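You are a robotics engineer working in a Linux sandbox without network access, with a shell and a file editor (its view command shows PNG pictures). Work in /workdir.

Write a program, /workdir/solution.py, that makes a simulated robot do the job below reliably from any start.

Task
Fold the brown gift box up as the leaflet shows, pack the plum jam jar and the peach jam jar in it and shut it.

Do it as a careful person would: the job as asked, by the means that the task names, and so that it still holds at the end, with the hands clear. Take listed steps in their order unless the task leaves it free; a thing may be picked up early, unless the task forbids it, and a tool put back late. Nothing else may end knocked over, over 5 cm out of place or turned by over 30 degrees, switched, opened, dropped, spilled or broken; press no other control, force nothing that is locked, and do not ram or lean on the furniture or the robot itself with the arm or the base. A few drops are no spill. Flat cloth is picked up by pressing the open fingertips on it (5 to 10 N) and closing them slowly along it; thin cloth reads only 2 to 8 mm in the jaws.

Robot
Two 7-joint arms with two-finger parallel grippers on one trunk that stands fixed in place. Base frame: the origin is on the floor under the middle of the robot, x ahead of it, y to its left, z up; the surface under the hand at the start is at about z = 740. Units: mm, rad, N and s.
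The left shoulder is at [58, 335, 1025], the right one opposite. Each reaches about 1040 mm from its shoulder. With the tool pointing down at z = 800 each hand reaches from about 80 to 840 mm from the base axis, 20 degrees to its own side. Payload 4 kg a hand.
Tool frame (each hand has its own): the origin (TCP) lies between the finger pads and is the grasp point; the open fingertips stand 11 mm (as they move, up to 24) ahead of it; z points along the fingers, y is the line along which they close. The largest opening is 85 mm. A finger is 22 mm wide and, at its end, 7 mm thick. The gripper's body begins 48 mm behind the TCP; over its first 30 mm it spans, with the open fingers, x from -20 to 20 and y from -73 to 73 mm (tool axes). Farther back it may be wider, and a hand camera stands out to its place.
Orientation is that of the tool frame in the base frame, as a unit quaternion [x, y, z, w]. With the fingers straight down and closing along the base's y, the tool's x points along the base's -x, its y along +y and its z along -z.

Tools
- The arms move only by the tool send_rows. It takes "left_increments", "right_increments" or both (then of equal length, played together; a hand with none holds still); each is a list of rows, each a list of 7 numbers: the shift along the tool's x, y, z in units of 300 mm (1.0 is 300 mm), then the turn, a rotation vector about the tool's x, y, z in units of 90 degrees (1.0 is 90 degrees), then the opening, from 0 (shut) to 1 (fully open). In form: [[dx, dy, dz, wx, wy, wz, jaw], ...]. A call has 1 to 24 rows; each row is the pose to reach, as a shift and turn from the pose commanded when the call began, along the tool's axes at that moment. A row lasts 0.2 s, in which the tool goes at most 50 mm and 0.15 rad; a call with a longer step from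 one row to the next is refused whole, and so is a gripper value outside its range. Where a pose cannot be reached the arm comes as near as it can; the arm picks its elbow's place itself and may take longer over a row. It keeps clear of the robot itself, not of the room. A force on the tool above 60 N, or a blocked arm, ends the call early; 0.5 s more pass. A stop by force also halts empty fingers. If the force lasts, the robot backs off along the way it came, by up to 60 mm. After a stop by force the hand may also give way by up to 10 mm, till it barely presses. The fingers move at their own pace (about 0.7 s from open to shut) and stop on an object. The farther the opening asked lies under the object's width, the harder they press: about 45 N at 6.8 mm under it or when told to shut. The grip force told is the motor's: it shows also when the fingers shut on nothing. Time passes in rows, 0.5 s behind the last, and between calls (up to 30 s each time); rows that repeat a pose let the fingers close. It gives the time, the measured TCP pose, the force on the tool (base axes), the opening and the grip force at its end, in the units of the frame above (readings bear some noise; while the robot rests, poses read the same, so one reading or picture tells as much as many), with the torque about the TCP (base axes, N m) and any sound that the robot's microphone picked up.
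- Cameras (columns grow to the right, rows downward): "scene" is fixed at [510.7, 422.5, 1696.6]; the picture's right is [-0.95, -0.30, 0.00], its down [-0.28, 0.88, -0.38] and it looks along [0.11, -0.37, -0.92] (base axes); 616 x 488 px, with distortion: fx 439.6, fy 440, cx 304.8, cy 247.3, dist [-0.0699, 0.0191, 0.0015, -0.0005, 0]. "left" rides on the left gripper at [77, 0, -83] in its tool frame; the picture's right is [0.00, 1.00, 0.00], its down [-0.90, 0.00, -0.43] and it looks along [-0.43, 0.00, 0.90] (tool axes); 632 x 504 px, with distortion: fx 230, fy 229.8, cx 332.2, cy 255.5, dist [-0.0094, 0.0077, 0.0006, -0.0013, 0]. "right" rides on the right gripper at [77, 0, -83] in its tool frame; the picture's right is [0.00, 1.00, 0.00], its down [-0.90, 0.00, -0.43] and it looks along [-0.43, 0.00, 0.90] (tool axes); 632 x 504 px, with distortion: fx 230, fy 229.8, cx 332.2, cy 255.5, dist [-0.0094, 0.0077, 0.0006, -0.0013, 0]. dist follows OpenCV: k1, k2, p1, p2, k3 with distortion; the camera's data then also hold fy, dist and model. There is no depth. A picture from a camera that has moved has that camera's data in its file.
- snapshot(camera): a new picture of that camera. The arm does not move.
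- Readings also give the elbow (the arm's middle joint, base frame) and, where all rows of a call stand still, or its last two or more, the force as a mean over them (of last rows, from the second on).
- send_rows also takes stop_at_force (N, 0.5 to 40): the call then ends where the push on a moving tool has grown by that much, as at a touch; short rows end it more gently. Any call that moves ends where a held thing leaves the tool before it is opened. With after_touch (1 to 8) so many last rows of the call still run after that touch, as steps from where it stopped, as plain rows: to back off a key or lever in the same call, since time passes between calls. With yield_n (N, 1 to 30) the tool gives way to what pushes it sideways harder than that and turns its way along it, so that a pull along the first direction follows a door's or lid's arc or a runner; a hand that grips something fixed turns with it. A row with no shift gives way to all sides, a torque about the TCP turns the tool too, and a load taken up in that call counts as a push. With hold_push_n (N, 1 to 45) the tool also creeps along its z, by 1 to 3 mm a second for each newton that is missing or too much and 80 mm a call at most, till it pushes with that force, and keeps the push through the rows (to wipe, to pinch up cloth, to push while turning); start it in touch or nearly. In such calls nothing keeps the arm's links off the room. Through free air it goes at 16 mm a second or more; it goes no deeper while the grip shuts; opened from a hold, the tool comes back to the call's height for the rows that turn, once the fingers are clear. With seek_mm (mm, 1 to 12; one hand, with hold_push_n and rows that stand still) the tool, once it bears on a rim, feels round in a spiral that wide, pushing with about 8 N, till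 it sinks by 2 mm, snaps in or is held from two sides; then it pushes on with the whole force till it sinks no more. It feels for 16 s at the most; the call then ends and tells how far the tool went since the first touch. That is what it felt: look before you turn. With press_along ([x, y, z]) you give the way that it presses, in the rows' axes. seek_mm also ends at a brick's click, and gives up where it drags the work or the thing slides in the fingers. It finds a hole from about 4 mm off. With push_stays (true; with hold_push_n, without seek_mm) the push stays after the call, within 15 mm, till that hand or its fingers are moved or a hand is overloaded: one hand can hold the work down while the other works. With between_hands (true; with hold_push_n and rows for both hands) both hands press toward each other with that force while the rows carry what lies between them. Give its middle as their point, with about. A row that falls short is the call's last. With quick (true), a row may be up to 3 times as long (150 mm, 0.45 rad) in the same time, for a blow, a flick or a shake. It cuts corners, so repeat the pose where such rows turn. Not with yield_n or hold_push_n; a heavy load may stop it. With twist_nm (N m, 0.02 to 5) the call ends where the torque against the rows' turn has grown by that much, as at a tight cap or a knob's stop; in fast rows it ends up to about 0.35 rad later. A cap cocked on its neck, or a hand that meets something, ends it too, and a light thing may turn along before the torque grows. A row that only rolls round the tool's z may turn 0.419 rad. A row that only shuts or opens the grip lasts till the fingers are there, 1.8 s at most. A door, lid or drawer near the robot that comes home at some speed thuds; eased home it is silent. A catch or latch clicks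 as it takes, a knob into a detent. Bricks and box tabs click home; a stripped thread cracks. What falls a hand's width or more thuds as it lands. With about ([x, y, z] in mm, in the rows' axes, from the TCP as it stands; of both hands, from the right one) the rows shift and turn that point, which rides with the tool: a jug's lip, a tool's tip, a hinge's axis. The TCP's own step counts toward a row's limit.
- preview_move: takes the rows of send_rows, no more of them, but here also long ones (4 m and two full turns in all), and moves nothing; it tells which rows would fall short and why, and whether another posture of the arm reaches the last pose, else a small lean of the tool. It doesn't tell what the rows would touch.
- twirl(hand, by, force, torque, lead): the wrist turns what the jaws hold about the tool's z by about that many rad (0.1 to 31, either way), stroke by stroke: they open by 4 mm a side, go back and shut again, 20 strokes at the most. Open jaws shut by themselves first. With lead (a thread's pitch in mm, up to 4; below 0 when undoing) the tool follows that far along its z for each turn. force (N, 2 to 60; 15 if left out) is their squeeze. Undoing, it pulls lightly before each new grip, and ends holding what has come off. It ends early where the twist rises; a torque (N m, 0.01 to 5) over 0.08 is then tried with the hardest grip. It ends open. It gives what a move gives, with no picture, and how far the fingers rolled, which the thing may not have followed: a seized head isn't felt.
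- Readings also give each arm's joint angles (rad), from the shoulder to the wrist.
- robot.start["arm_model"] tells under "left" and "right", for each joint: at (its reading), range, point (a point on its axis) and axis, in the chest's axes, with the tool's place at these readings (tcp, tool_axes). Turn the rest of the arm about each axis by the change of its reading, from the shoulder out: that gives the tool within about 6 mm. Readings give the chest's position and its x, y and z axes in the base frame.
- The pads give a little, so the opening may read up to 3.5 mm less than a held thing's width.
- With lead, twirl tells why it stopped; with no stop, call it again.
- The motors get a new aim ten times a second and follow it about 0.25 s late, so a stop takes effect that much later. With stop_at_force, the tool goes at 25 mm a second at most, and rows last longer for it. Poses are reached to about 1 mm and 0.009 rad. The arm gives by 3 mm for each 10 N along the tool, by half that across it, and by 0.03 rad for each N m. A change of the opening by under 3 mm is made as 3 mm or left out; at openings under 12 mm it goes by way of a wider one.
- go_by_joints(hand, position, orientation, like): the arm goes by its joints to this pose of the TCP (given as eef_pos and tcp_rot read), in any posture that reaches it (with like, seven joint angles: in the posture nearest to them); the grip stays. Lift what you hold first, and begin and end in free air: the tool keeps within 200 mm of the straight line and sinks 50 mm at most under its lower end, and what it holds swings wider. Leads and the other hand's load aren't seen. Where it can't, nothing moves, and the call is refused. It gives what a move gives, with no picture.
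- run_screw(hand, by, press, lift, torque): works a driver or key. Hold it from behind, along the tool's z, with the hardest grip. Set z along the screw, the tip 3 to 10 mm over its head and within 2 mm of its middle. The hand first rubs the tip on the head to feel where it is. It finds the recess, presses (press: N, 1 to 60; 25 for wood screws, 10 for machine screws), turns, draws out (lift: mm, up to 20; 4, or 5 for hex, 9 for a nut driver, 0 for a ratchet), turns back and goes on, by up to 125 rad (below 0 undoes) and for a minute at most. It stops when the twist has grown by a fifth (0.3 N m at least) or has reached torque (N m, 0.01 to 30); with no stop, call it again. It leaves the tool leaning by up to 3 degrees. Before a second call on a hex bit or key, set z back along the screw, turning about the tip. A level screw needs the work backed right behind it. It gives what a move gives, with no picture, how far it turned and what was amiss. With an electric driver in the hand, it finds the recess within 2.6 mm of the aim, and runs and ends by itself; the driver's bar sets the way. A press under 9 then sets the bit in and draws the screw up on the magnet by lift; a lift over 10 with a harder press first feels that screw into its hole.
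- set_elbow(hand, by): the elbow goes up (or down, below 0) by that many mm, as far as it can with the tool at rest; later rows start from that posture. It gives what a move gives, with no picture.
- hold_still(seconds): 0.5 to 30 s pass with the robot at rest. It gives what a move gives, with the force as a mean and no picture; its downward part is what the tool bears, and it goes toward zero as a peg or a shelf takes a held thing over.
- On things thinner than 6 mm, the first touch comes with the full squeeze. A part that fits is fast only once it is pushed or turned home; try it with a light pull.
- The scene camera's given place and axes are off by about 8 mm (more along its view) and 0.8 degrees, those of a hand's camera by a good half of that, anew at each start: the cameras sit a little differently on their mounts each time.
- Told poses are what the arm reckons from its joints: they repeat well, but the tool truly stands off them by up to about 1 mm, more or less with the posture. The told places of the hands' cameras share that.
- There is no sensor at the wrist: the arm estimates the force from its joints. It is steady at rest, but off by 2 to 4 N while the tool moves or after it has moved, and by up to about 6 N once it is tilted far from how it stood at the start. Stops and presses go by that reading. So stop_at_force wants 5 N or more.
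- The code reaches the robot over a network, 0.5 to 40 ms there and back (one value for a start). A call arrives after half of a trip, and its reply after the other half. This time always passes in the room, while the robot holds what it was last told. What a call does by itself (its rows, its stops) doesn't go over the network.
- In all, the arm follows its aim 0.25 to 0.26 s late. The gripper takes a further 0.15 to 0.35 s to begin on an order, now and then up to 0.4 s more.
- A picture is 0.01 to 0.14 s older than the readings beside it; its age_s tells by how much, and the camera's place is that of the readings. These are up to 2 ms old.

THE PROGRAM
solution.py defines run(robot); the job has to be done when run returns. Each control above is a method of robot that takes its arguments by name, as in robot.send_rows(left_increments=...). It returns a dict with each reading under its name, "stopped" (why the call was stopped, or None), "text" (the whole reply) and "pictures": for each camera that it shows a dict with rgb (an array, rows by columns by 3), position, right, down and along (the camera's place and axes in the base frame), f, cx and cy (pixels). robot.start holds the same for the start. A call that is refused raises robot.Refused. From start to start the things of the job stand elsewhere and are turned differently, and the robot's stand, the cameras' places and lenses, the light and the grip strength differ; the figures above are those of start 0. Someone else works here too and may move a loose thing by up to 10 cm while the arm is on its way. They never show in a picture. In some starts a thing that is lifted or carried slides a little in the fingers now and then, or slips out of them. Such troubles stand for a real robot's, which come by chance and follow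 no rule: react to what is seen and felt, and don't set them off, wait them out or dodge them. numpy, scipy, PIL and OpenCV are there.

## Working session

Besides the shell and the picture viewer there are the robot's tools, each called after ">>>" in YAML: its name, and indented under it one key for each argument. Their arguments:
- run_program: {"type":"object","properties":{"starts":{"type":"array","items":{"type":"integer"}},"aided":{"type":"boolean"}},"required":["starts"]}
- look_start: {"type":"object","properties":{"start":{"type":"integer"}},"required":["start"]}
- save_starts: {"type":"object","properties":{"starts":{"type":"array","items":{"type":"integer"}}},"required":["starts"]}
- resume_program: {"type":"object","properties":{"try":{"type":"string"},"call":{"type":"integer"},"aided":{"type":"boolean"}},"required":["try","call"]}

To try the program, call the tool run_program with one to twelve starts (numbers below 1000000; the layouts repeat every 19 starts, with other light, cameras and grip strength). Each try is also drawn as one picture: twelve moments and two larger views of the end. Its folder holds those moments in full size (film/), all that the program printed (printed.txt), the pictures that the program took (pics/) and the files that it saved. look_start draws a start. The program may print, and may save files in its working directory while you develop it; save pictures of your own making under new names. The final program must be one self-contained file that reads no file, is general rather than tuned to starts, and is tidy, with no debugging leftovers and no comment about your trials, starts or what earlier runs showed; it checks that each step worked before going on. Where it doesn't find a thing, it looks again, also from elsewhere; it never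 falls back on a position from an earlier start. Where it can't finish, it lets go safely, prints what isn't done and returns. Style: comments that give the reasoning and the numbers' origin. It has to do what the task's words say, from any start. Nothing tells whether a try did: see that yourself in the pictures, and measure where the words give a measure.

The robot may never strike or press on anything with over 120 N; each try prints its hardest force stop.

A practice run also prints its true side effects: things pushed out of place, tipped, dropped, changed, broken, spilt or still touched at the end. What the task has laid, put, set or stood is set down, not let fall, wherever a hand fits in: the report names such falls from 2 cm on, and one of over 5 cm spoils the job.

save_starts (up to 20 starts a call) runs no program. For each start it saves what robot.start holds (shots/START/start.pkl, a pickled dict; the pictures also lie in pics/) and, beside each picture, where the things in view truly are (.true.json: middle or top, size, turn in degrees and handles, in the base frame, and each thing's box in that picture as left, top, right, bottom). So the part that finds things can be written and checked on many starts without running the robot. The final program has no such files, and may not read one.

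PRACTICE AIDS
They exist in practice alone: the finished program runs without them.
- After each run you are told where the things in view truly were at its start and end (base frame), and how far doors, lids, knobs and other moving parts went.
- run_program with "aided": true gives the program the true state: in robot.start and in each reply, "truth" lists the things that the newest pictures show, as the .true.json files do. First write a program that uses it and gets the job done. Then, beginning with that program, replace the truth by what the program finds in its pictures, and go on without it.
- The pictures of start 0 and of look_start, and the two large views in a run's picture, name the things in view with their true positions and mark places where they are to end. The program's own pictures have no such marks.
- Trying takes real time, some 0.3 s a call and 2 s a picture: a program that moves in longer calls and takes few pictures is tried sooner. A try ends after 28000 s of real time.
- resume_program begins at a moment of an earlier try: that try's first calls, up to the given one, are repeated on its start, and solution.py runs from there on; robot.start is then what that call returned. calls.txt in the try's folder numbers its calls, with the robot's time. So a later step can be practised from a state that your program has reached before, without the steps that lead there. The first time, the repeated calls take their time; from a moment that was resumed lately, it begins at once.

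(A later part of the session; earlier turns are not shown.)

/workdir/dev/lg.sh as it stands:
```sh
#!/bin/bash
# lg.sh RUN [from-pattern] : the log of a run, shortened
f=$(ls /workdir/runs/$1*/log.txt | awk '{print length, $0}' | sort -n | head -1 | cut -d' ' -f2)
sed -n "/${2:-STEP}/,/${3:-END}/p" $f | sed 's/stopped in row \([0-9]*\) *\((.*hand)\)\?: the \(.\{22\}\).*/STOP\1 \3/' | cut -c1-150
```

```bash
cd /workdir && cat src/e_job.py
```

```text
# ----------------------------------------------------------------------------------- strokes

# Card springs back: a crease keeps about 0.58 of the widest angle at which it has been held for
# some seconds. A fold that is to rest square is therefore taken to 150 degrees and more.
DWELL = 6


def finger_on(box, at, push, z, x):
    """Shut fingers (22 by 13 mm at the tip) that touch a face at `at` and push along `push`."""
    m = axes(z, x).T @ push
    clear = 11 * abs(m[0]) + max(6.5 * abs(m[1]), 12 * abs(m[1]) - 8 * m[2])
    return box.tip(at - push * clear, z, x)


def pinch(box, at, z, x, width=CARD):
    """Jaws told to shut on something of this width, with the fingertips at `at`."""
    return box.tip(at, z, x, width).opened(0)


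def closing(pose, jaw):
    return [pose.opened(jaw), pose]


class EdgeLift:
    """Raises a flat panel. No finger gets under card that lies on the table, so the pad of an
    open hand is pressed against the panel's cut edge and takes it up by friction. From 60
    degrees on the same finger pushes the panel's underside."""

    def __init__(self, rig, box, hand, name, length, along, camera):
        self.rig, self.box, self.hand, self.length, self.camera = rig, box, hand, length, camera
        hinge, self.way, _ = crease(name, {})
        self.hinge = hinge + along

    def finger(self, at, tilt=6):
        return self.box.tip(at, lean(*self.way[:2] * tilt), self.camera, 30, finger=self.way)

    def directions(self, angle):
        return (self.way * cosd(angle) + UP * sind(angle),
                UP * cosd(angle) - self.way * sind(angle))

    def beside(self, z):
        return self.finger(self.hinge + self.way * (self.length + 5) + UP * (z - CARD / 2))

    def lift(self, force):
        """From a fingertip that has been set down beside the edge."""
        floor = min(1.5, self.rig.pose(self.hand).p[2] - self.beside(0).p[2]) - 0.7
        way = []
        for angle in (0, 0, 2, 5, 10, 15, 20, 25, 32, 40, 48, 55):
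            out, up = self.directions(angle)
            rise = min(angle / 25, 1) * force / 2 if angle else -2
            at = self.hinge + (self.length - 1) * out + UP * (floor - CARD / 2)
            way.append(self.rig.loaded(self.hand, self.finger(at),
                                       self.box.R @ (rise * up - force * out)))
        self.rig.go(self.hand, *way, step=6)

    def face(self, angle, force):
        out, up = self.directions(angle)
        at = self.hinge + (self.length - 15) * out - CARD / 2 * up
        pose = self.finger(at, np.interp(angle, [70, 110], [6, 12]))
        return self.rig.loaded(self.hand, pose, self.box.R @ (force * up))

    def bend(self, top, force, dwell):
        self.rig.go(self.hand, *[self.face(a, force) for a in steps(60, top, 10)], step=12)
        self.rig.wait(dwell)
        clear = self.face(55, 0)
        self.rig.go(self.hand, *[self.face(a, force) for a in steps(top, 70, 15)], clear,
                    clear.moved(30 * UP), step=20)


def sweep_angles(now, top):
    """The angles of a stroke that begins well behind a flap and folds it to `top`."""
    return steps(now - 50, top, 15)


def ear_stroke(box, side, wall, now, top):
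    """A fingertip folds an ear about its upright crease. At the back ear the hand leans outward
    and then forward, to stay under the lid's wing."""
    name, way = (wall + ' ear', side), []
    for angle in sweep_angles(now, top):
        folds = {'front': 90, 'back': np.interp(angle, [0, 30], [88, 90]), name: angle}
        hinge, out, push = crease(name, folds)
        if wall == 'front':
            z = lean(side * 25, np.interp(angle, [90, 150], [0, 8]))
        else:
            z = lean(side * np.interp(angle, [20, 110], [49, 36]),
                     np.interp(angle, [20, 110, 150], [0, -26, -30]))
        at = hinge + np.interp(angle, [0, 60], [33, 29]) * out + 30 * crease(wall, folds)[1]
        way.append((angle, finger_on(box, at - CARD / 2 * push, push, z, UP)))
    return way


def wing_stroke(box, side, now):
    """The same for a wing of the upright lid; the hand leans so as to pass under the tuck flap."""
    name, way = ('wing', side), []
    for angle in sweep_angles(now, 155):
        hinge, out, push = crease(name, {'back': 89, name: angle})
        z = lean(side * np.interp(angle, [20, 110], [60, 54]),
                 np.interp(angle, [20, 110, 150], [0, -30, -38]))
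        at = hinge + np.interp(angle, [0, 60], [36, 33]) * out + 48 * UP
        way.append((angle, finger_on(box, at - CARD / 2 * push, push, z, UP)))
    return way


def tuck_stroke(box, now):
    way = []
    for angle in sweep_angles(now, 145):
        hinge, out, push = crease('tuck', {'back': 89, 'tuck': angle})
        z = lean(-10, np.interp(angle, [60, 140], [0, -12]))
        way.append((angle, finger_on(box, hinge + 38 * out - CARD / 2 * push, push, z, BACK)))
    return way


def side_wall_hand(box, side, x, z, jaw, tilt, finger):
    """A hand at a side wall, its jaws across it. It leans forward, for its camera's sake."""
    R = turn(BACK, side * tilt) @ turn(RIGHT, 14)
    return box.tip((side * x, -12, z), R @ DOWN, R @ BACK, jaw, finger=side * finger * RIGHT)


def roll_stroke(box, side):
    """The inner finger carries the side's flap up and over; the jaws open meanwhile, so that the
    outer finger stands the outer wall up. Each entry is X, z, opening and outward tilt."""
    return [side_wall_hand(box, side, *entry, finger=-1) for entry in (
        (160, 58, 0, 50), (140, 76, 15, 50), (120, 88, 32, 48), (100, 92, 46, 45),
        (70, 88, 58, 42))]


def curled_stroke(box, side):
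    """The same for a flap that has sprung back from an earlier roll: here the inner finger has
    to stay above it till the outer wall stands."""
    return [side_wall_hand(box, side, x, z, 85, tilt, finger=1)
            for x, z, tilt in ((165, 40, 55), (145, 30, 58), (120, 30, 58), (97, 34, 52))]


def crimp_stroke(box, side):
    """The inner finger first bears close to the wall's narrow top, whose crease would otherwise
    leave the bending to its neighbour. Then the hand swings upright about the outer finger and
    shuts, which turns the inner wall down. It rises at the end, as the tabs ride on the bottom."""
    return [side_wall_hand(box, side, 95, z, jaw, tilt, finger=1) for jaw, tilt, z in (
        (56, 48, 36), (49, 47, 25), (49, 47, 25), (48, 34, 29), (45, 20, 34), (39, 12, 31),
        (34, 5, 26), (30, 0, 21), (26, 0, 21), (22, 0, 23), (18, 0, 25), (14, 0, 27))]


def jar_grip(frame, x, y, z, jaw):
    """Round a jar's glass, fingertips at this height. The lean keeps clear of the box's lid."""
    return frame.tip((x, y + 6, z), lean(0, -15), FRONT, 46).opened(jaw)


def saddle(box, lid, tuck):
    """Open fingers astride the corner of lid and tuck flap. The front finger bears on the flap,
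    34 mm from its crease or less where the rear finger has come to bear on the lid."""
    folds, jaw = {'back': 89.5, 'lid': lid, 'tuck': tuck}, 44
    lid_normal = crease('lid', folds)[2]
    corner, out, normal = crease('tuck', folds)
    slack = (CARD / 2 * normal - jaw * BACK) @ lid_normal - CARD / 2
    at = corner - CARD / 2 * normal + min(34, slack / (out @ lid_normal)) * out
    return box.tip(at, DOWN, RIGHT, jaw, finger=FRONT)


def on_lid(box, lid, y, jaw):
    """The rear finger on the lid's outside, at this Y."""
    hinge, out, normal = crease('lid', {'back': 89.5, 'lid': lid})
    face = hinge - CARD / 2 * normal
    return box.tip(face + (y - face[1]) / out[1] * out, DOWN, RIGHT, jaw, finger=BACK)


# --------------------------------------------------------------------------------------- job

class Job:
    def __init__(self, robot):
        self.rig, self.eyes = Rig(robot), Eyes(robot)
        self.holding = {}               # hand: its pose without load, and its opening to let go
        self.perched = set()            # the hands that stand at their lookouts
        self.alarmed = False            # whether the last approach was broken off
        self.edge = self.leaflet = None  # the x of the table's front edge and of the leaflet's foot

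    @property
    def box(self):
        return self.eyes.box

    def fold(self, name):
        return self.eyes.folds[name]

    def as_before(self, *names):
        """Folds to be measured anew, though no stroke was meant to change them."""
        return {name: self.fold(name) for name in names}

    def lookout(self, hand):
        """Beside and above the box, clear of every panel, with all of it in the camera's view."""
        side, box = SIDE[hand], self.box
        frame = Frame(*box.origin[:2], np.clip(box.yaw, -102, -78))
        return frame.tip((side * 195, -20, 155), lean(side * 50, 0), UP, 85)

    def travel(self, goals):
        self.perched -= set(goals)
        self.rig.travel(goals)

    def rise(self, hands, x=500):
        """Takes hands high up, from where each camera sees its half of the table."""
        self.travel({h: Frame(x, 50).tip((SIDE[h] * 380, 0, 250), lean(SIDE[h] * 35, 0), UP, 85)
                     for h in hands})

    def look(self, expected=None):
        """Fits the box to pictures from the lookouts or, failing that, from high up."""
        if self.eyes.look(sorted(self.perched), expected or {}, bool(self.holding)):
            return
        self.rise(HANDS)
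        if not self.eyes.look(HANDS, expected or {}, False):
            raise Stuck('the box is not to be seen')
        self.withdraw(*HANDS)
        self.eyes.look(HANDS, expected or {}, False)

    def approach(self, goals, back=60):
        """Goes to a point behind each goal, and slowly in along the fingers. A box that no hand
        holds may have been moved meanwhile, so it is looked at from there."""
        self.travel({h: goal.back(back) for h, goal in goals.items()})
        self.alarmed = (not self.holding and not self.alarmed
                        and self.eyes.moved(sorted(self.perched or goals)))
        if self.alarmed:
            raise Missed('the box is not where it was')
        self.rig.play({h: line(self.rig.aim[h], goal, 15) for h, goal in goals.items()},
                      stop_at_force=18)

    def withdraw(self, *hands):
        """Lets go of what these hands hold, and takes them out along their fingers to their
        lookouts. A hand that is held up on that way tries upward, and at last by its joints."""
        rig, hands = self.rig, sorted(set(hands) - self.perched)
        for rise in (0, 70, 40):
            paths = {}
            for hand in hands:
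                way = [rig.aim[hand]]
                if hand in self.holding:
                    pose, jaw = self.holding.pop(hand)
                    way = [pose] + [pose.opened(jaw)] * (3 if jaw else 0)
                out = way[-1].moved(rise * UP) if rise else way[-1].back(70)
                goal = self.lookout(hand)
                paths[hand] = (rig.route(hand, way + [out], 25)
                               + rig.transit(hand, out, goal.opened(out.jaw), True) + [goal] * 3)
            try:
                rig.play(paths)
                break
            except Missed as why:
                print(f'withdraw: {why}')
        else:
            for hand in hands:
                goal = self.lookout(hand)
                like = rig.arms[hand].usual_posture(goal, best_swivel(hand, goal), rig.joints(hand))
                if not rig.jump(hand, goal, like):
                    raise Stuck(f'the {hand} hand cannot get clear')
        self.perched |= set(hands)

    def stand_back(self):
        """Lets go of everything and, once the box is known, looks at all its loose folds anew."""
        try:
            self.withdraw(*HANDS)
            if self.edge is not None:
                self.look(self.as_before(*self.eyes.folds))
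        except (Missed, Stuck) as why:
            print(f'stand back: {why}')

    def attempt(self, what, done, stroke, hands, expected=None, tries=3, enough=None):
        """Makes a stroke and looks at its result, till that is good or, in the end, good enough."""
        for _ in range(tries):
            if done():
                return
            try:
                stroke()
            except Missed as why:
                print(f'{what}: {why}')
            self.withdraw(*hands)
            self.look(expected)
        if not (enough or done)():
            raise Stuck(f'could not {what}')

    def take(self, hand, what, plan, force=0, widths=(1.5, 6), back=60):
        """Pinches the card. plan() gives the poses from open to shut; the opening then has to lie
        within `widths`. With a force, the hand also presses the box onto the table."""
        for _ in range(3):
            way = plan()
            try:
                self.approach({hand: way[0]}, back)
                self.holding[hand] = way[-1], way[0].jaw
                self.rig.go(hand, *way[1:], way[-1], way[-1])
                if widths[0] < self.rig.opening(hand) < widths[1]:
                    return self.press(hand, way[-1], force) if force else None
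            except Missed as why:
                print(f'take {what}: {why}')
            self.withdraw(hand)
            self.look()
        raise Stuck(f'could not take {what}')

    def press(self, hand, pose, force):
        self.rig.go(hand, *[self.rig.loaded(hand, pose, f * force * DOWN) for f in (0.5, 1)])

    # ---- the flat blank

    def survey(self):
        """Finds the blank from high up, then looks at it again with the hands turned round: views
        from several sides also tell how the cameras sit on their mounts."""
        # A hand may stand beside a wall, so it comes in before it turns and swings its elbow.
        self.rig.play({h: line(a, a.moved((0, np.clip(a.p[1], -300, 400) - a.p[1], 0)))
                       for h, a in self.rig.aim.items()})
        for x in (500, 430, 570):
            self.rise(HANDS, x)
            above = self.eyes.shoot(HANDS)
            if self.eyes.find_blank(above):
                near = Frame(*self.box.origin[:2])
                self.travel({h: near.tip((side * 150, -10, 190), lean(side * 22, -14), BACK, 85)
                             for h, side in SIDE.items()})
                if self.eyes.calibrate(above + self.eyes.shoot(HANDS)):
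                    self.edge, self.leaflet = find_room(above + self.eyes.views)
                    return
        raise Stuck('the flat box is not to be seen')

    def home(self):
        """Where the blank is to lie. It reaches 277 mm back and 116 forward. The finger that lifts
        the front wall stands either well on the table or, where room is short, well off it."""
        x = min(max(470, self.edge + 145), self.leaflet - 300, 500)
        return Frame(x if x >= self.edge + 138 else min(x, self.edge + 98), WORK_Y, -88)

    def square_up(self):
        """Slides the blank to where both hands reach all round it, its front wall to the robot."""
        def placed(slack):
            home = self.home()
< truncated lines 324-410 >
...way))

    def fold_ears(self, hand, top, least):
        """The back ear goes first, since its stroke may brush a folded front ear open again."""
        def stroke():
            way = ear_stroke(self.box, side, wall, self.fold(ear), top)
            self.sweep(hand, way, 15 * side * RIGHT)

        side = SIDE[hand]
        for wall in ('back', 'front'):
            ear = wall + ' ear', side
            self.attempt(f'fold in the {hand} {wall} ear', lambda: self.fold(ear) > least, stroke,
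                         [hand], {**self.as_before(wall, ('front ear', side)), ear: 0.57 * top},
                         enough=lambda: self.fold(ear) > least - 14)

    def right_ears(self):
        """With these two ears pinched together, one hand holds both long walls upright. They are
        held at 88 degrees: from 91 on, a side's inner wall no longer passes between them."""
        def front_wall(angle=88):
            hinge, out, _ = crease('front', {'front': angle})
            return pinch(self.box, hinge + 40 * out - 42 * RIGHT,
                         sind(30) * RIGHT - cosd(30) * out, RIGHT)

        def take_front_wall():
            at_rest = front_wall(self.fold('front'))
            return closing(at_rest, 26) + [at_rest, at_rest, front_wall()]

        def ears(y, z, jaw):
            """Open fingers stand a little farther out, where the ears' ends rest."""
            at = 90 + jaw / 7, y, z
            return self.box.tip(at, lean(0, -20), FRONT, max(jaw, CARD)).opened(jaw)

        def back_ear(wall, jaw):
            return ears(28, 32, jaw).about(self.box.world(54 * BACK), self.box.R @ RIGHT, wall - 90)

        def stand_back_wall():
            """The ear's stroke has pushed the wall out; let go from 93 degrees, it rests at 88."""
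            self.take('right', 'the back ear',
                      lambda: [back_ear(self.fold('back'), jaw) for jaw in (44, 28, 14, 0)])
            self.rig.go('right', *[back_ear(a, 0) for a in steps(self.fold('back'), 97, 3)])
            self.rig.wait(2)
            self.holding['right'] = back_ear(90, 0), 30

        self.take('left', 'the front wall', take_front_wall)
        # The lid is up and needs no room any more, so the box can stand where the arms work best.
        self.eyes.box = Frame(np.clip(self.edge + 130, 495, 525), WORK_Y)
        self.eyes.folds['front'] = 88
        self.holding['left'] = front_wall(), 26
        self.rig.go('left', front_wall(), step=12)
        self.press('left', front_wall(), 20)
        self.look()
        self.fold_ears('right', 143, 62)
        self.attempt('stand the back wall up', lambda: self.fold('back') > 85, stand_back_wall,
                     ['right'], {'back': 88}, enough=lambda: self.fold('back') > 82)
        # The fingertips stand on the bottom, so that their push does not lean the walls in.
        self.take('right', 'the right ears', lambda: [ears(7, z, jaw) for z, jaw in (
            (14, 44), (14, 28), (12, 16), (6, 16), (6, 16), (6, 0))], 20, (1.5, 8))
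        self.withdraw('left')
        self.look()

    def side_wall(self, hand):
        """Folds in the ears, rolls the side's flap over them and presses its tabs home."""
        side, holder, rig = SIDE[hand], OTHER[hand], self.rig
        outer, clicks = ('outer', side), rig.clicks
        rolled = {outer: 89.6, ('top', side): 82, ('inner', side): 98}

        def clicked():
            return rig.clicks >= clicks + 2

        def standing():
            """Only its hooked inner wall keeps the outer one this steep."""
            return clicked() or self.fold(outer) > 78

        def shut_fingers(x, z):
            return side_wall_hand(self.box, side, x, z, 0, 50, finger=-1)

        def get_under(x, z):
            """The holder tips the box, so that the fingers get under the flap above any jar."""
            hold = self.holding[holder][0]
            tipped = [hold.about(self.box.world((-side * 94, 0, 0)), self.box.R @ (side * FRONT), a)
                      for a in np.linspace(0, 22, 7)]
            self.travel({hand: shut_fingers(250, 60)})
            rig.go(holder, *tipped)
            try:
                rig.go(hand, shut_fingers(186, 56), shut_fingers(x, z), step=20)
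            finally:
                rig.go(holder, *tipped[::-1])
                self.press(holder, hold, 20)

        def lift_curled():
            """A curled flap that has fallen flat is too short for the roll. It is bent up first."""
            get_under(128, 30)
            rig.go(hand, shut_fingers(101, 44), step=8)
            rig.wait(DWELL)
            rig.go(hand, shut_fingers(150, 30), step=12)

        def roll():
            if self.fold(outer) > 25:
                way = curled_stroke(self.box, side)
                self.approach({hand: way[0]}, back=40)
            elif self.fold(('top', side)) > 45:
                return lift_curled()
            else:
                # An ear that rests under 85 degrees wedges the outer wall.
                self.fold_ears(hand, 155, 84)
                get_under(186, 56)
                way = roll_stroke(self.box, side)
            crimp = crimp_stroke(self.box, side)
            shut = side_wall_hand(self.box, side, 94.7, 28, SIDE_WALL, 0, finger=1).opened(0)
            rig.go(hand, *way, *crimp[:8], step=10)
            rig.go(hand, *[pose for pose in crimp[8:] + [shut, shut] for _ in range(2)])
            # The tabs now stand over their slots. The shut fingers drag the inner wall down, slip
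            # at some 25 N, and come to bear on the wall's top.
            self.holding[hand] = shut, 30
            for force in (35, 50, 60, 70):
                if not clicked() and rig.force(hand)[2] < 45 and rig.opening(hand) < 14:
                    rig.go(hand, rig.loaded(hand, shut, force * DOWN), step=3)
            self.holding[hand] = rig.pose(hand).opened(0), 30

        def press_home():
            top = self.box.tip((side * 87, -12, 67), lean(0, -14), FRONT)
            self.approach({hand: top.back(2)})
            self.press(hand, top, 40)
            rig.wait(2)

        self.attempt(f'roll the {hand} side wall', standing, roll, [hand], rolled, tries=4)
        self.attempt(f'press the {hand} tabs home', clicked, press_home, [hand], rolled, tries=2,
                     enough=standing)
        self.eyes.lock({**rolled, ('front ear', side): 90, ('back ear', side): 90})

    def left_wall(self):
        if 'right' not in self.holding:
            self.right_ears()
        self.side_wall('left')

    def right_wall(self):
        def left_wall():
            return closing(pinch(self.box, (-89.8, 0, 38), lean(0, -14), FRONT, SIDE_WALL), 30)

        self.take('left', 'the left wall', left_wall, 20, (6, 14))
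        self.withdraw('right')
        self.look({('front ear', 1): 83, ('back ear', 1): 83})
        self.side_wall('right')
        self.withdraw('left')
        self.look()

    # ---- the jars

    def packed(self):
        """The X of each jar that the last pictures show standing in the box."""
        lids = map(self.box.local, self.eyes.lids())
        return [x for x, y, _ in lids if abs(x) < 75 and abs(y) < 40]

    def pack(self):
        self.attempt('pack the jars', lambda: len(self.packed()) == 2, self.pack_jar, ['right'],
                     tries=7)

    def find_jar(self):
        """Hovers over the nearest jar that stands outside the box. Gives a frame under it whose X
        is a clear line for the fingers."""
        def outside():
            self.eyes.shoot(['right'])
            lids = [lid for lid in self.eyes.lids()
                    if (np.abs(self.box.local(lid)[:2]) > (100, 60)).any()]
            return sorted(lids, key=lambda lid: np.linalg.norm(lid - self.box.world(160 * RIGHT)))

        def clear(frame):
            fingers = frame.world([(-42, 0, 0), (42, 0, 0)])
            return (all(cdist(fingers[:, :2], [lid[:2]]).min() > 42 for lid in lids[1:])
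                    and (np.abs(self.box.local(fingers)[:, :2]) > (115, 75)).any(1).all())

        for x in (500, 400, 620):
            self.rise(['right'], x)
            lids = outside()
            for _ in range(3):
                if not lids:
                    break
                frames = [Frame(*lids[0][:2], -90 + angle) for angle in (0, 25, -25, 50, -50, 75)]
                jar = next(filter(clear, frames), frames[0])
                self.travel({'right': jar_grip(jar, 0, 0, 90, 72)})
                lids = sorted(outside(), key=lambda lid: np.linalg.norm(lid - jar.origin))
                if lids and np.linalg.norm((lids[0] - jar.origin)[:2]) < 20:
                    return Frame(*lids[0][:2], jar.yaw)
        raise Stuck('a jar is not to be seen')

    def pack_jar(self):
        """Takes a jar low over the table to the box, and over its wall. The two places in it leave
        18 mm between the jars for a finger."""
        rig, packed = self.rig, self.packed()
        x = -33 if not packed else packed[0] - 66 * np.sign(packed[0])
        jar = self.find_jar()
        rig.go('right', jar_grip(jar, 0, 0, 70, 72), step=15)
        rig.go('right', jar_grip(jar, 0, 0, 24, 72), step=15, stop_at_force=10)
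        self.holding['right'] = jar_grip(jar, 0, 0, 24, 0), 72
        rig.go('right', *[jar_grip(jar, 0, 0, 24, 0)] * 3)
        if not 42 < rig.opening('right') < 52:
            raise Missed('the fingers found no jar')
        del self.holding['right']
        rig.carrying = True
        try:
            beside_box = jar_grip(self.box, 165, -15, 38, 0)
            rig.go('right', jar_grip(jar, 0, 0, 38, 0), beside_box, step=30)
            if not self.eyes.look(['left'], {}, False):
                raise Missed('the box is not where it was')
            rig.go('right', beside_box.moved(67 * UP), jar_grip(self.box, x, -4, 105, 0), step=30)
            self.lower_jar()
        except Missed:
            if rig.opening('right') > 40:
                high = rig.aim['right'].moved((TABLE + 126 - rig.aim['right'].p[2]) * UP)
                rig.go('right', high, jar_grip(jar, 0, 0, 105, 0), step=20)
                self.lower_jar()
            raise
        finally:
            rig.carrying = False
            here = rig.aim['right'].opened(56)
            rig.go('right', *[here] * 4, here.moved(25 * UP))

    def lower_jar(self):
        """Goes down till the jar stands: with the TCP 45 to 48 mm up, unless it has slid."""
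        rig = self.rig
        low = rig.aim['right'].moved((TABLE + 38 - rig.aim['right'].p[2]) * UP)
        why = rig.send({'right': line(rig.aim['right'], low, 5)}, stop_at_force=8)
        if rig.pose('right').p[2] > TABLE + 68:
            raise Missed(f'the jar did not come down ({why})')

    # ---- the lid

    def tuck_flap(self):
        def lid():
            hinge, out, _ = crease('lid', {'back': 89})
            return closing(pinch(self.box, hinge + 68 * out + 68 * RIGHT,
                                 -cosd(60) * out - sind(60) * RIGHT, out), 36)

        def stroke():
            self.sweep('left', tuck_stroke(self.box, self.fold('tuck')), 15 * UP, back=110)

        self.take('right', 'the lid', lid, 15)
        self.look()
        self.attempt('fold the tuck flap', lambda: self.fold('tuck') > 70, stroke, ['left'],
                     {'tuck': 83})

    def wings(self):
        """While a wing is folded, the other hand steadies the lid, by its tuck flap if need be."""
        def tuck():
            hinge, out, _ = crease('tuck', {'back': 89, 'tuck': self.fold('tuck') - 3})
            return closing(pinch(self.box, hinge + 37 * out - side * 46 * RIGHT,
                                 side * sind(80) * RIGHT - cosd(80) * out, -out), 20)

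        def stroke():
            self.sweep(hand, wing_stroke(self.box, side, self.fold(wing)), 15 * side * RIGHT)

        for hand, side in SIDE.items():
            wing, holder = ('wing', side), OTHER[hand]
            if self.fold(wing) < 84 and holder not in self.holding:
                self.take(holder, 'the tuck flap', tuck, 10)
                self.look()
            self.attempt(f'fold in the {hand} wing', lambda: self.fold(wing) >= 84, stroke, [hand],
                         {wing: 87}, enough=lambda: self.fold(wing) > 75)
            self.withdraw(holder)
            self.look(self.as_before('tuck', *WINGS))
        if min(map(self.fold, WINGS)) < 75:
            raise Missed('a wing has opened again')

    def shut(self):
        """The tuck flap's end clears the front wall only if the flap is bent past 105 degrees. One
        finger bends it to 118 and so takes the lid down as well; that push is downward and keeps
        the box in place. With the flap's end inside, the jaws open and the other finger goes on."""
        def stroke():
            now, way = max(self.fold('lid'), 0), []
            if now < 62:
                way = [saddle(self.box, max(lid, now), tuck) for lid, tuck in (
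                    (0, min(66, self.fold('tuck') - 10)), (0, 80), (3, 88), (8, 96), (15, 104),
                    (22, 112), (30, 118), (38, 118), (46, 118), (52, 118), (58, 118), (62, 116),
                    (65, 114))]
            way += [on_lid(self.box, lid, y, jaw) for lid, y, jaw in (
                (66, 1, 51), (68, 1, 58), (70, 1, 65), (73, 1, 72), (76, 1, 79), (80, 1, 85),
                (85, 0, 85), (90, 0, 85))]
            self.approach({'left': way[0] if now < 62 else way[0].back(8)})
            self.rig.go('left', *[pose for pose in way[1:] for _ in range(2)], step=8)
            self.press('left', way[-1], 14)
            self.rig.wait(2)
            self.rig.go('left', way[-1].back(20), step=5)

        # Under a lid that lies level, a flap that stayed outside lies nearly level too.
        flaps = dict.fromkeys(('tuck', *WINGS), 88)
        self.attempt('shut the lid', lambda: self.fold('lid') > 85, stroke, ['left'],
                     {'lid': 91, **flaps})
        if min(map(self.fold, flaps)) < 60:
            raise Stuck('a flap of the lid has stayed outside')


STEPS = {
    'find the blank': Job.survey,
    'square it up': Job.square_up,
    'fold up the front wall': Job.front_wall,
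    'fold up the back wall': Job.back_wall,
    'fold in the right ears': Job.right_ears,
    'lock the left wall': Job.left_wall,
    'lock the right wall': Job.right_wall,
    'pack the jars': Job.pack,
    'fold the tuck flap': Job.tuck_flap,
    "fold in the lid's wings": Job.wings,
    'shut the lid': Job.shut}


def run(robot):
    """A step that breaks off begins anew from what the pictures show then, four times in all."""
    job, to_do = Job(robot), list(STEPS)
    for _ in range(5):
        try:
            while to_do:
                STEPS[to_do[0]](job)
                del to_do[0]
            print('The jars are packed and the box is shut.')
            return
        except (Missed, Stuck) as why:
            print(f'{to_do[0]}: {why}')
            job.stand_back()
    print('Not done: ' + ', '.join(to_do))
```

>>> resume_program:
  try: "054_start56"
  call: 201
  aided: true

```text
start 56: the program ran to its end; ended at 757 s after 93 calls; force stops 0; side effects: none; picture: runs/056_start56/film.png
truly, at the start (base frame, mm): brown gift box middle [558.0, 70.0, 742.0], turned -88.0 degrees; plum jam jar middle [505.0, -254.0, 763.0], turned -83.0 degrees; brown gift box inside top [562.0, 70.0, 743.0], turned -88.0 degrees; peach jam jar middle [590.0, -243.0, 763.0], turned -87.0 degrees; brown gift box front wall middle [473.0, 67.0, 742.0], turned to -0.0 degrees (shut 90.0, open 0.0); brown gift box left front ear middle [469.0, 180.0, 742.0], turned to -0.0 degrees (shut 90.0, open 0.0); brown gift box left outer wall middle [553.0, 195.0, 742.0], turned to -0.0 degrees (shut 90.0, open 0.0); brown gift box right front ear middle [479.0, -47.0, 742.0], turned to -0.0 degrees (shut 90.0, open 0.0); brown gift box left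 wall top middle [551.0, 230.0, 742.0], turned to -0.0 degrees (shut 90.0, open 0.0); brown gift box right inner wall middle [566.0, -124.0, 742.0], turned to 0.0 degrees (shut 90.0, open 0.0); brown gift box left inner wall middle [550.0, 264.0, 742.0], turned to 0.0 degrees (shut 90.0, open 0.0); brown gift box right outer wall middle [563.0, -55.0, 742.0], turned to -0.0 degrees (shut 90.0, open 0.0); brown gift box back wall middle [644.0, 74.0, 742.0], turned to -0.0 degrees (shut 90.0, open 0.0); brown gift box right wall top middle [565.0, -90.0, 742.0], turned to 0.0 degrees (shut 90.0, open 0.0); brown gift box left back ear middle [637.0, 187.0, 742.0], turned to 0.0 degrees (shut 90.0, open 0.0); brown gift box right back ear middle [647.0, -40.0, 742.0], turned to -0.0 degrees (shut 90.0, open 0.0)
truly, at the end (base frame, mm): brown gift box right wall top middle [472.0, 136.0, 805.0], turned to 81.4 degrees (shut 90.0, open 0.0); brown gift box left wall top middle [476.0, 316.0, 805.0], turned to 83.0 degrees (shut 90.0, open 0.0); brown gift box right outer wall middle [472.0, 133.0, 773.0], turned to 89.6 degrees (shut 90.0, open 0.0); brown gift box right lid wing middle [473.0, 144.0, 779.0], turned to 89.1 degrees (shut 90.0, open 0.0); brown gift box left outer wall middle [476.0, 320.0, 773.0], turned to 89.6 degrees (shut 90.0, open 0.0); brown gift box right inner wall middle [472.0, 140.0, 775.0], turned to 97.9 degrees (shut 90.0, open 0.0); brown gift box left lid wing middle [477.0, 309.0, 779.0], turned to 89.1 degrees (shut 90.0, open 0.0); brown gift box left inner wall middle [476.0, 313.0, 774.0], turned to 96.3 degrees (shut 90.0, open 0.0); brown gift box lid middle [474.0, 226.0, 802.0], turned to 91.2 degrees (shut 90.0, open 0.0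); brown gift box back wall middle [527.0, 225.0, 773.0], turned to 91.2 degrees (shut 90.0, open 0.0); brown gift box tuck flap middle [423.0, 227.0, 772.0], turned to 88.4 degrees (shut 90.0, open 0.0); brown gift box front wall middle [420.0, 228.0, 773.0], turned to 89.2 degrees (shut 90.0, open 0.0)
truly, parts that move: brown gift box front wall turns from 90 (shut) to 0 (open) degrees: -0 at the start, -0 to 136.7 on the way, 89.2 at the end; brown gift box left front ear turns from 90 (shut) to 0 (open) degrees: -0 at the start, -4.1 to 145.3 on the way, 89.5 at the end; brown gift box left outer wall turns from 90 (shut) to 0 (open) degrees: -0 at the start, -0 to 90.4 on the way, 89.6 at the end; brown gift box right front ear turns from 90 (shut) to 0 (open) degrees: -0 at the start, -4.1 to 143.2 on the way, 89.5 at the end; brown gift box left wall top turns from 90 (shut) to 0 (open) degrees: -0 at the start, -0 to 99.2 on the way, 83 at the end; brown gift box right inner wall turns from 90 (shut) to 0 (open) degrees: 0 at the start, -0.1 to 109.5 on the way, 97.9 at the end; brown gift box left inner wall turns from 90 (shut) to 0 (open) degrees: 0 at the start, 0 to 110.2 on the way, 96.3 at the end; brown gift box right outer wall turns from 90 (shut) to 0 (open) degrees: -0 at the start, -0 to 90.4 on the way, 89.6 at the end
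shut the lid: test cut
shut the lid: test cut
shut the lid: could not shut the lid
The jars are packed and the box is shut.
END 756.6 clicks 0 [294]
```

```bash
cd /workdir && sed -n 318,415p src/e_job.py
```

```text
        return Frame(x if x >= self.edge + 138 else min(x, self.edge + 98), WORK_Y, -88)

    def square_up(self):
        """Slides the blank to where both hands reach all round it, its front wall to the robot."""
        def placed(slack):
            home = self.home()
            miss = np.r_[(home.origin - self.box.origin)[:2], home.yaw - self.box.yaw]
            return (np.abs(miss) < slack * vec(7, 15, 4)).all()

        self.attempt('square up the blank', lambda: placed(1), self.drag, HANDS, tries=7,
                     enough=lambda: placed(2))
        self.withdraw(*HANDS)

    def drag(self):
        """Two fingertips grip the card better than the table does. The blank moves more than it
        turns at first, which takes it away from the jars and the leaflet."""
        def hands(state, z):
            spots = {h: Frame(*state).world((shift + SIDE[h] * 125) * RIGHT) for h in HANDS}
            return {h: Frame(*spots[h][:2]).tip((0, 0, z), lean(SIDE[h] * 10, 0), UP)
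                    for h in HANDS}

        a, b = [vec(*frame.origin[:2], frame.yaw) for frame in (self.box, self.home())]
        # Both fingers have to press where the table bears the card.
        overhang = self.edge + 30 - (a[0] - 125 * abs(cosd(a[2])))
        shift = np.clip(overhang, 0, 60) * np.sign(cosd(a[2]))
        self.approach(hands(a, 10))
        way = [hands(a + (b - a) * np.minimum(part * vec(2 if b[0] < a[0] else 1, 2, 1), 1), -2)
               for part in np.linspace(0, 1, 17)]
        self.rig.play({h: self.rig.route(h, [way[0][h]], 5)
                       + self.rig.route(h, [poses[h] for poses in way[1:]], 15, way[0][h])
                       for h in HANDS})
        self.eyes.box = self.home()

    def start_lift(self, lift, holder, hold):
        """Sets one fingertip down beside an edge while the other hand presses on the bottom."""
        self.approach({holder: hold.back(3), lift.hand: lift.beside(3)})
        self.holding[holder] = hold, 0
        push = DOWN + 0.33 * hold.R[:, 2] * (1, 1, 0)
        self.rig.play({holder: [self.rig.loaded(holder, hold, f * push) for f in (21, 35)],
                       lift.hand: [lift.beside(-1), lift.beside(-3)]})

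    def front_wall(self):
        def stroke():
            lift = EdgeLift(self.rig, self.box, 'right', 'front', 61.5, 25 * RIGHT, -RIGHT)
            self.start_lift(lift, 'left', self.box.tip((0, 40, 7.6), lean(0, 25), BACK))
            lift.lift(10)
            lift.bend(139, 4, DWELL)

        self.attempt('fold up the front wall', lambda: self.fold('front') > 70, stroke, HANDS,
                     {'front': 80})

    def back_wall(self):
        """The lid hides the back wall's edge, so the wall is swung by its left ear."""
        ear = 'back ear', -1

        def raise_ear():
            lift = EdgeLift(self.rig, self.box, 'left', ear, 48, 25 * BACK, BACK)
            self.start_lift(lift, 'right', self.box.tip((30, 0, 6.8), lean(20, 0), -RIGHT))
            lift.lift(8)
            lift.bend(118, 2, 0.5)

        def grip(wall, angle):
            folds = {'back': wall, ear: angle}
            hinge, out, _ = crease(ear, folds)
            along = crease('back', folds)[1]
            return pinch(self.box, hinge + 17 * out + 28 * along,
                         -cosd(27) * out - sind(27) * along, cosd(27) * along - sind(27) * out)

        def swing_wall():
            self.attempt('raise a back ear', lambda: self.fold('back') > 45 or self.fold(ear) > 35,
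                         raise_ear, HANDS, {ear: 62})
            wall, angle = self.fold('back'), self.fold(ear)
            self.take('left', 'the back ear', lambda: closing(grip(wall, angle), 22), back=45)
            # The ear is turned flat and then outward on the way, to stay clear of the bottom.
            ears = [wall, max(90, wall + 10), 135, 154], [angle, 0, -15, -36]
            self.rig.go('left', *[grip(a, np.interp(a, *ears)) for a in steps(wall, 154, 6)])
            self.rig.wait(8)
            ears = [90, 135, 154], [0, -15, -36]
            self.rig.go('left', *[grip(a, np.interp(a, *ears)) for a in steps(154, 88, 6)])
            self.holding['left'] = grip(88, 0), 22

        self.attempt('fold up the back wall', lambda: self.fold('back') > 82, swing_wall, HANDS,
                     {'back': 88, ear: 7, ('back ear', 1): -17})

    # ---- the tray

    def sweep(self, hand, way, away, back=60):
        """Runs a fingertip along a stroke, dwells, and comes back behind the flap."""
        self.approach({hand: way[0][1]}, back)
        self.rig.go(hand, *[pose for _, pose in way[1:]], step=12)
        self.rig.wait(DWELL)
        home = [pose for angle, pose in way[::-1] if angle > 80]
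        self.rig.go(hand, *home, home[-1].moved(self.box.R @ away))

    def fold_ears(self, hand, top, least):
        """The back ear goes first, since its stroke may brush a folded front ear open again."""
        def stroke():
            way = ear_stroke(self.box, side, wall, self.fold(ear), top)
```

```bash
cd /workdir && ls runs | tail -5 && bash dev/lg.sh 056
```

```text
054_start55
054_start56
054_start61
055_start54
056_start56
STEP 8 tuck_flap [201] t=502
  look[207] (496 227 -90) err(-0.5 1.1 -0.3) sh93
  look[214] (496 227 -90) err(-0.6 1.6 -0.0) sh95 TUC=86/84
STEP 9 wings [214] t=536
  look[217] (495 228 -90) err(-1.5 0.0 -0.4) sh97
  look[223] (496 227 -90) err(-0.7 1.3 0.0) sh95
  look[230] (496 227 -90) err(-0.6 1.0 -0.0) sh98 lW=91/89
  look[234] (495 228 -90) err(-1.3 -0.1 -0.3) sh98 TUC=85 lW=91/89 rW=-1/-0
  look[242] (494 228 -90) err(-2.0 -0.5 -0.2) sh98
  look[249] (495 228 -90) err(-2.2 -0.6 -0.4) sh93 rW=86/86
  look[253] (496 228 -90) err(-1.4 -0.1 -0.5) sh96 TUC=84 lW=91/89 rW=87/86
STEP 10 shut [253] t=626
shut the lid: test cut
  look[262] (491 228 -90) err(-2.0 0.3 -0.3) sh79 LID=25/25 TUC=84 lW=90/89 rW=87/86
shut the lid: test cut
  look[270] (487 228 -91) err(-1.7 0.7 -0.6) sh78 LID=35/36 TUC=84 lW=88/89 rW=86/87
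  look[281] (476 228 -92) err(-1.8 0.6 -0.6) sh78 LID=37/36 TUC=84 lW=87/89 rW=86/87
shut the lid: could not shut the lid
  look[283] (476 228 -92) err(-1.8 0.2 -0.6) sh78 FRO=89/89 BAC=91/91 LID=37/36 TUC=84 lFE=90/90 lBE=90/90 lW=88/89 lO=90/90 lT=82/83 lI=98/96 rFE=90/
STEP 10 shut [283] t=720
  look[294] (474 228 -92) err(-1.9 0.3 -0.4) sh91 LID=91/91 TUC=88 lW=87/89 rW=88/89
The jars are packed and the box is shut.
END 756.6 clicks 0 [294]
```

View /workdir/runs/056_start56/film.png

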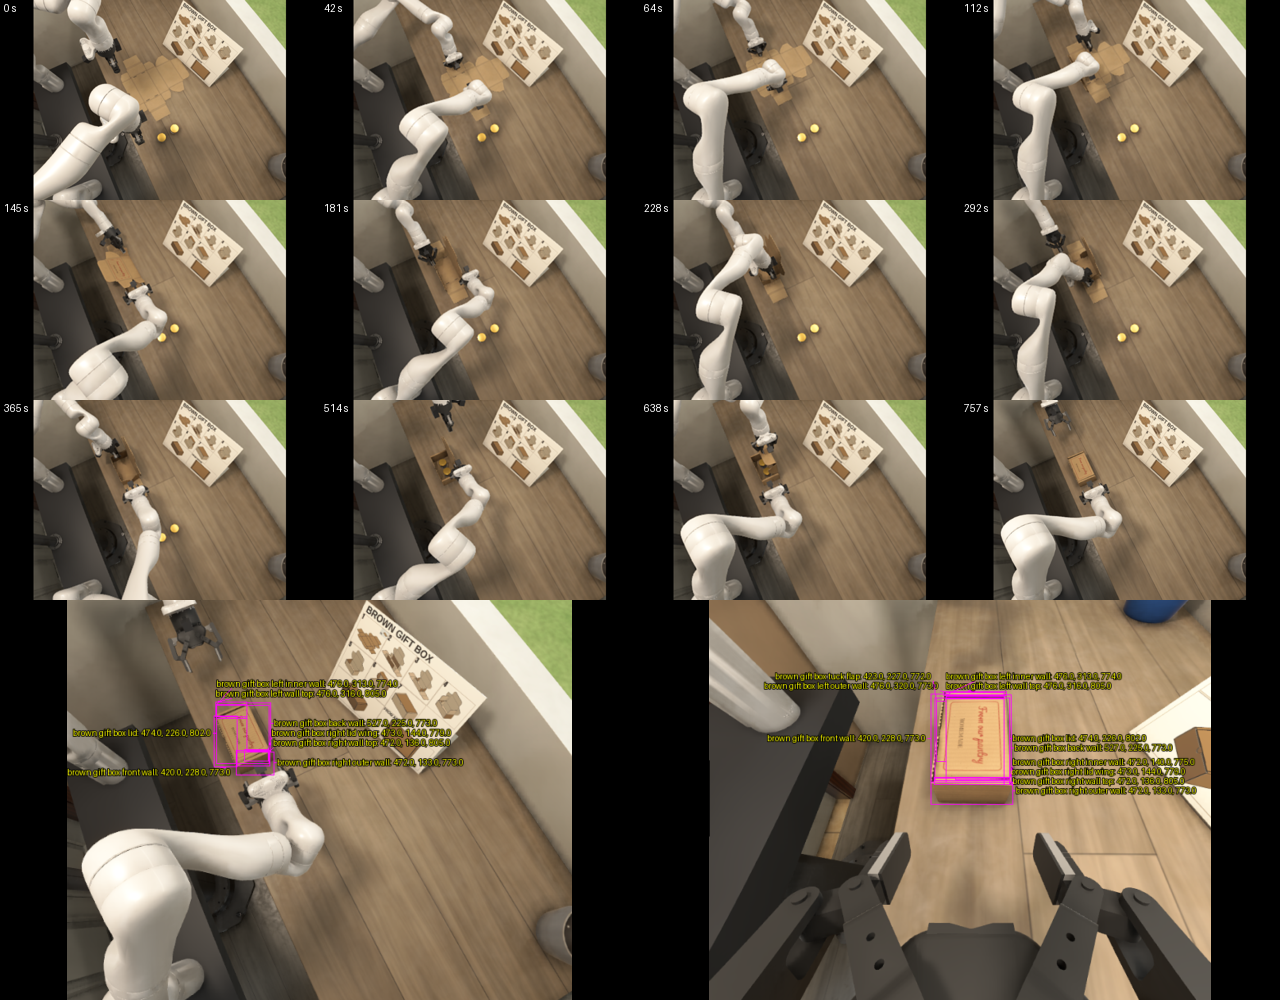

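```bash
cd /workdir && cat src/z_dev.py && sed -n 1,400p runs/056_start56/printed.txt | cut -c1-220 | tail -60
```

```text
# ======== development aids
import pickle, json, time, os
from scipy.optimize import least_squares
np.set_printoptions(suppress=True, linewidth=220, precision=1)
NAMES = {'front wall': 'front', 'back wall': 'back', 'lid': 'lid', 'tuck flap': 'tuck'}
for _h, _s in SIDE.items():
    NAMES.update({_h + ' front ear': ('front ear', _s), _h + ' back ear': ('back ear', _s), _h + ' lid wing': ('wing', _s),
                  _h + ' outer wall': ('outer', _s), _h + ' wall top': ('top', _s), _h + ' inner wall': ('inner', _s)})
def short(n): return n.upper()[:3] if isinstance(n, str) else 'lr'[n[1] > 0] + ''.join(w[0] for w in n[0].split()).upper()
def show(folds): return ' '.join('%s=%.0f' % (short(n), a) for n, a in folds.items() if abs(a) > 2.5)
def true_state(truths, folds, box=None):
    T = {t['name'].replace('brown gift box', '').strip(): t for L in truths for t in L}
    seen = {NAMES[k]: t['now'] for k, t in T.items() if k in NAMES}
    hidden = set()
    for n in seen:
        while PANELS[n][0] != 'base':
            n = PANELS[n][0]
            if n not in seen: hidden.add(n)
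    hidden = sorted(hidden, key=str); folds = {**folds, **seen}
    def res(v):
        B = Frame(*v[:3]); f = {**folds, **dict(zip(hidden, v[3:]))}; r = []
        for k, t in T.items():
            if k in NAMES:
                p, out, nrm = crease(NAMES[k], f); ax = B.R @ np.cross(out, nrm); p = B.world(p)
                R, sh = placement(NAMES[k], f); o = vec(PANELS[NAMES[k]][3]); mid = B.world(R @ vec(*(o.min(0) + o.max(0)) / 2, 1.5) + sh)
                r += [np.cross(vec(t['pivot']) - p, ax), 40 * np.cross(ax, t['axis']), 0.05 * (mid - t['centre'])]
        if '' in T: r += [(B.origin - T['']['centre'])[:2], [(v[2] - T['']['yaw']) * .7]]
        return np.concatenate(r + [1e-3 * (v[3:] - [folds.get(n, 0) for n in hidden])])
    if '' in T or (box and len(seen) > 2):
        v0 = [*T['']['centre'][:2], T['']['yaw']] if '' in T else [*box.origin[:2], box.yaw]
        fit = min((least_squares(res, v0 + [g if g else folds.get(n, 0) for n in hidden]) for g in (0, 45, 90)), key=lambda f: round(f.cost, 2))
        box = Frame(*fit.x[:3]); seen.update(zip(hidden, fit.x[3:]))
    jars = {k: vec(t['centre']) for k, t in T.items() if 'jar' in k and 'goal' not in k}
    return box, seen, jars
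import builtins
def print(*a):
    line = ' '.join(map(str, a)); open('log.txt', 'a').write(line + '\n')
    if not line.startswith((' ', 'STEP')) or 'MOVED' in line or 'LOST' in line: builtins.print(line[:150])
class Spy:
    """counts calls, keeps every picture with the readings"""
    def __init__(s, robot): s.robot = robot; s.start = robot.start; s.Refused = robot.Refused; s.n = 0; s.last = robot.start; s.shots = []
    def __getattr__(s, name):
        f = getattr(s.robot, name)
        def call(**kw):
            r = f(**kw); s.n += 1
            if name == 'snapshot':
                s.shots.append({k: v for k, v in {**s.last, **r}.items() if k != 'text'}); return r
            s.last = r
            for l in r['text'].splitlines():
                if not l.startswith(('stops so far', 't:', 'left_', 'right_', 'chest', 'left joints', 'right joints', 'truth')): print('   NOTE[%d]' % s.n, l[:130])
            TRACE.append((s.n, name, r['t'], {k: r[k] for k in r if k.startswith(('left_', 'right_'))}))
            return r
        return call
TRACE = []
class LoggedEyes(Eyes):
    """the real eyes; keeps the pictures and, in aided runs, prints the error"""
    def keep(s, tag, prior, extra=None, t0=0):
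        shots = s.robot.shots; n = s.robot.n; msg = ''; T = {}
        if 'truth' in shots[0]:
            box, seen, jars = true_state([r['truth'] for r in shots[::-1]], s.folds, s.box)
            T = dict(box=(*box.origin[:2], box.yaw), seen=seen, jars=jars)
            msg = 'err(%.1f %.1f %.1f)' % (*box.local(s.box.origin)[:2], s.box.yaw - box.yaw)
        else: seen = {}
        exp = extra if isinstance(extra, dict) else {}
        pickle.dump(dict(shots=shots, tag=tag, prior=prior, extra=extra, fit=((*s.box.origin[:2], s.box.yaw), dict(s.folds)), mounts={h: m.copy() for h, m in s.mounts.items()}, locked=set(s.locked), **T), open('look_%03d.pkl' % n, 'wb'))
        share = share_seen(s.views, s.box, s.folds)
        if tag == 'still' and share > .7: return
        print('  %s[%d] (%.0f %.0f %.0f) %s sh%.0f' % (tag, n, *s.box.origin[:2], s.box.yaw, msg, 100 * share),
              *['%s=%.0f%s' % (short(k), a, '/%.0f' % seen[k] if k in seen else '') for k, a in s.folds.items() if k in exp or k in seen and abs(a - seen[k]) > 6 and k not in s.locked and k[0] not in ('top',)])
    def state(s): return (*s.box.origin[:2], s.box.yaw), dict(s.folds)
    def shoot(s, hands): s.robot.shots = []; return super().shoot(hands)
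    def find_blank(s, views): p = s.state(); r = super().find_blank(views); s.keep('survey', p); return r
    def calibrate(s, views): p = s.state(); r = super().calibrate(views); s.keep('calibrate', p); return r
    def look(s, hands, expected, held): p = s.state(); r = super().look(hands, expected, held); s.keep('look' if r else 'LOST', p, expected); return r
    def moved(s, hands): p = s.state(); r = super().moved(hands); s.keep('MOVED' if r else 'still', p); return r
    def lids(s):
        r = super().lids()
        if getattr(s, 'told', None) != s.robot.n:
            s.told = s.robot.n; J = true_state([x['truth'] for x in s.robot.shots], s.folds, s.box)[2] if 'truth' in s.robot.shots[0] else {}
            print('  lids[%d]' % s.robot.n, *[np.round(l[:2]).astype(int) for l in r], '/', *[np.round(c).astype(int) for c in J.values()])
        return r
Eyes = LoggedEyes

plain_run = run
def run(robot):
    spy = Spy(robot); first = 0
    if RESUME:
        import base64
        state = pickle.loads(base64.b64decode(RESUME)); spy.start = {**state['start'], **robot.start}
    job = Job(spy)
    def pack(o):
        if isinstance(o, Pose): return ('Pose', o.p, o.R, o.jaw)
        if isinstance(o, Frame): return ('Frame', *o.origin[:2], o.yaw)
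        if isinstance(o, dict): return {k: pack(v) for k, v in o.items()}
        if isinstance(o, (list, tuple)): return type(o)(pack(v) for v in o)
        return o
    def unpack(o):
        if isinstance(o, tuple) and o and isinstance(o[0], str) and o[0] in ('Pose', 'Frame'): return {'Pose': Pose, 'Frame': Frame}[o[0]](*o[1:])
        if isinstance(o, dict): return {k: unpack(v) for k, v in o.items()}
        if isinstance(o, (list, tuple)): return type(o)(unpack(v) for v in o)
        return o
    if RESUME:
        first = state['step']; spy.n = state['n']; job.rig.aim = unpack(state['aim']); job.holding = unpack(state['holding']); job.perched = state['perched']; job.edge, job.leaflet = state['room']; job.eyes.__dict__.update(unpack(state['eyes']))
        if state.get('fresh'): job.rig.aim.update({h: job.rig.pose(h) for h in job.perched})
    def save(name, k):
        pickle.dump(dict(step=k, n=spy.n, aim=pack(job.rig.aim), holding=pack(job.holding), perched=job.perched, room=(job.edge, job.leaflet), start={k: spy.start[k] for k in ('arm_model', 'chest axes', 'chest position')},
                         eyes=pack({k: v for k, v in job.eyes.__dict__.items() if k not in ('robot', 'rig', 'views')})), open('state_%s.pkl' % name, 'wb'))
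    plain = job.look
    def look(*a): plain(*a); save('c%d' % spy.n, k)
    job.look = look
    k = first
    def wrap(n, step):
        def f(job):
            nonlocal k; k = n
            print('STEP', k, step.__name__, '[%d] t=%.0f' % (spy.n, spy.last['t']), *([job.edge, job.leaflet] if k == 1 else []))
            save(k, k); step(job)
        return f
    steps = {name: wrap(n, step) for n, (name, step) in list(enumerate(STEPS.items()))[first:LAST]}
    STEPS.clear(); STEPS.update(steps); globals()['Job'] = lambda robot: job
    try:
        plain_run(spy)
        print('END', spy.last['t'], 'clicks', job.rig.clicks, '[%d]' % spy.n)
    finally:
        pickle.dump(TRACE, open('trace.pkl', 'wb'))


def probe(job, tag, cam='scene'):
    r = job.rig.robot.snapshot(camera=cam); box, seen, jars = true_state([r['truth']], job.eyes.folds, job.box); now = job.rig.now
    print('   probe[%d] %s (%.1f %.1f %.1f)' % (job.rig.robot.n, tag, *box.origin[:2], box.yaw), show(seen), '|', *['%s F%s o%.1f z%.1f' % (h[0], np.round(now[h + '_force']).tolist(), now[h + '_opening'], now[h + '_eef_pos'][2] - 740) for h in HANDS])
shut the lid: test cut
shut the lid: test cut
shut the lid: could not shut the lid
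The jars are packed and the box is shut.
END 756.6 clicks 0 [294]
```

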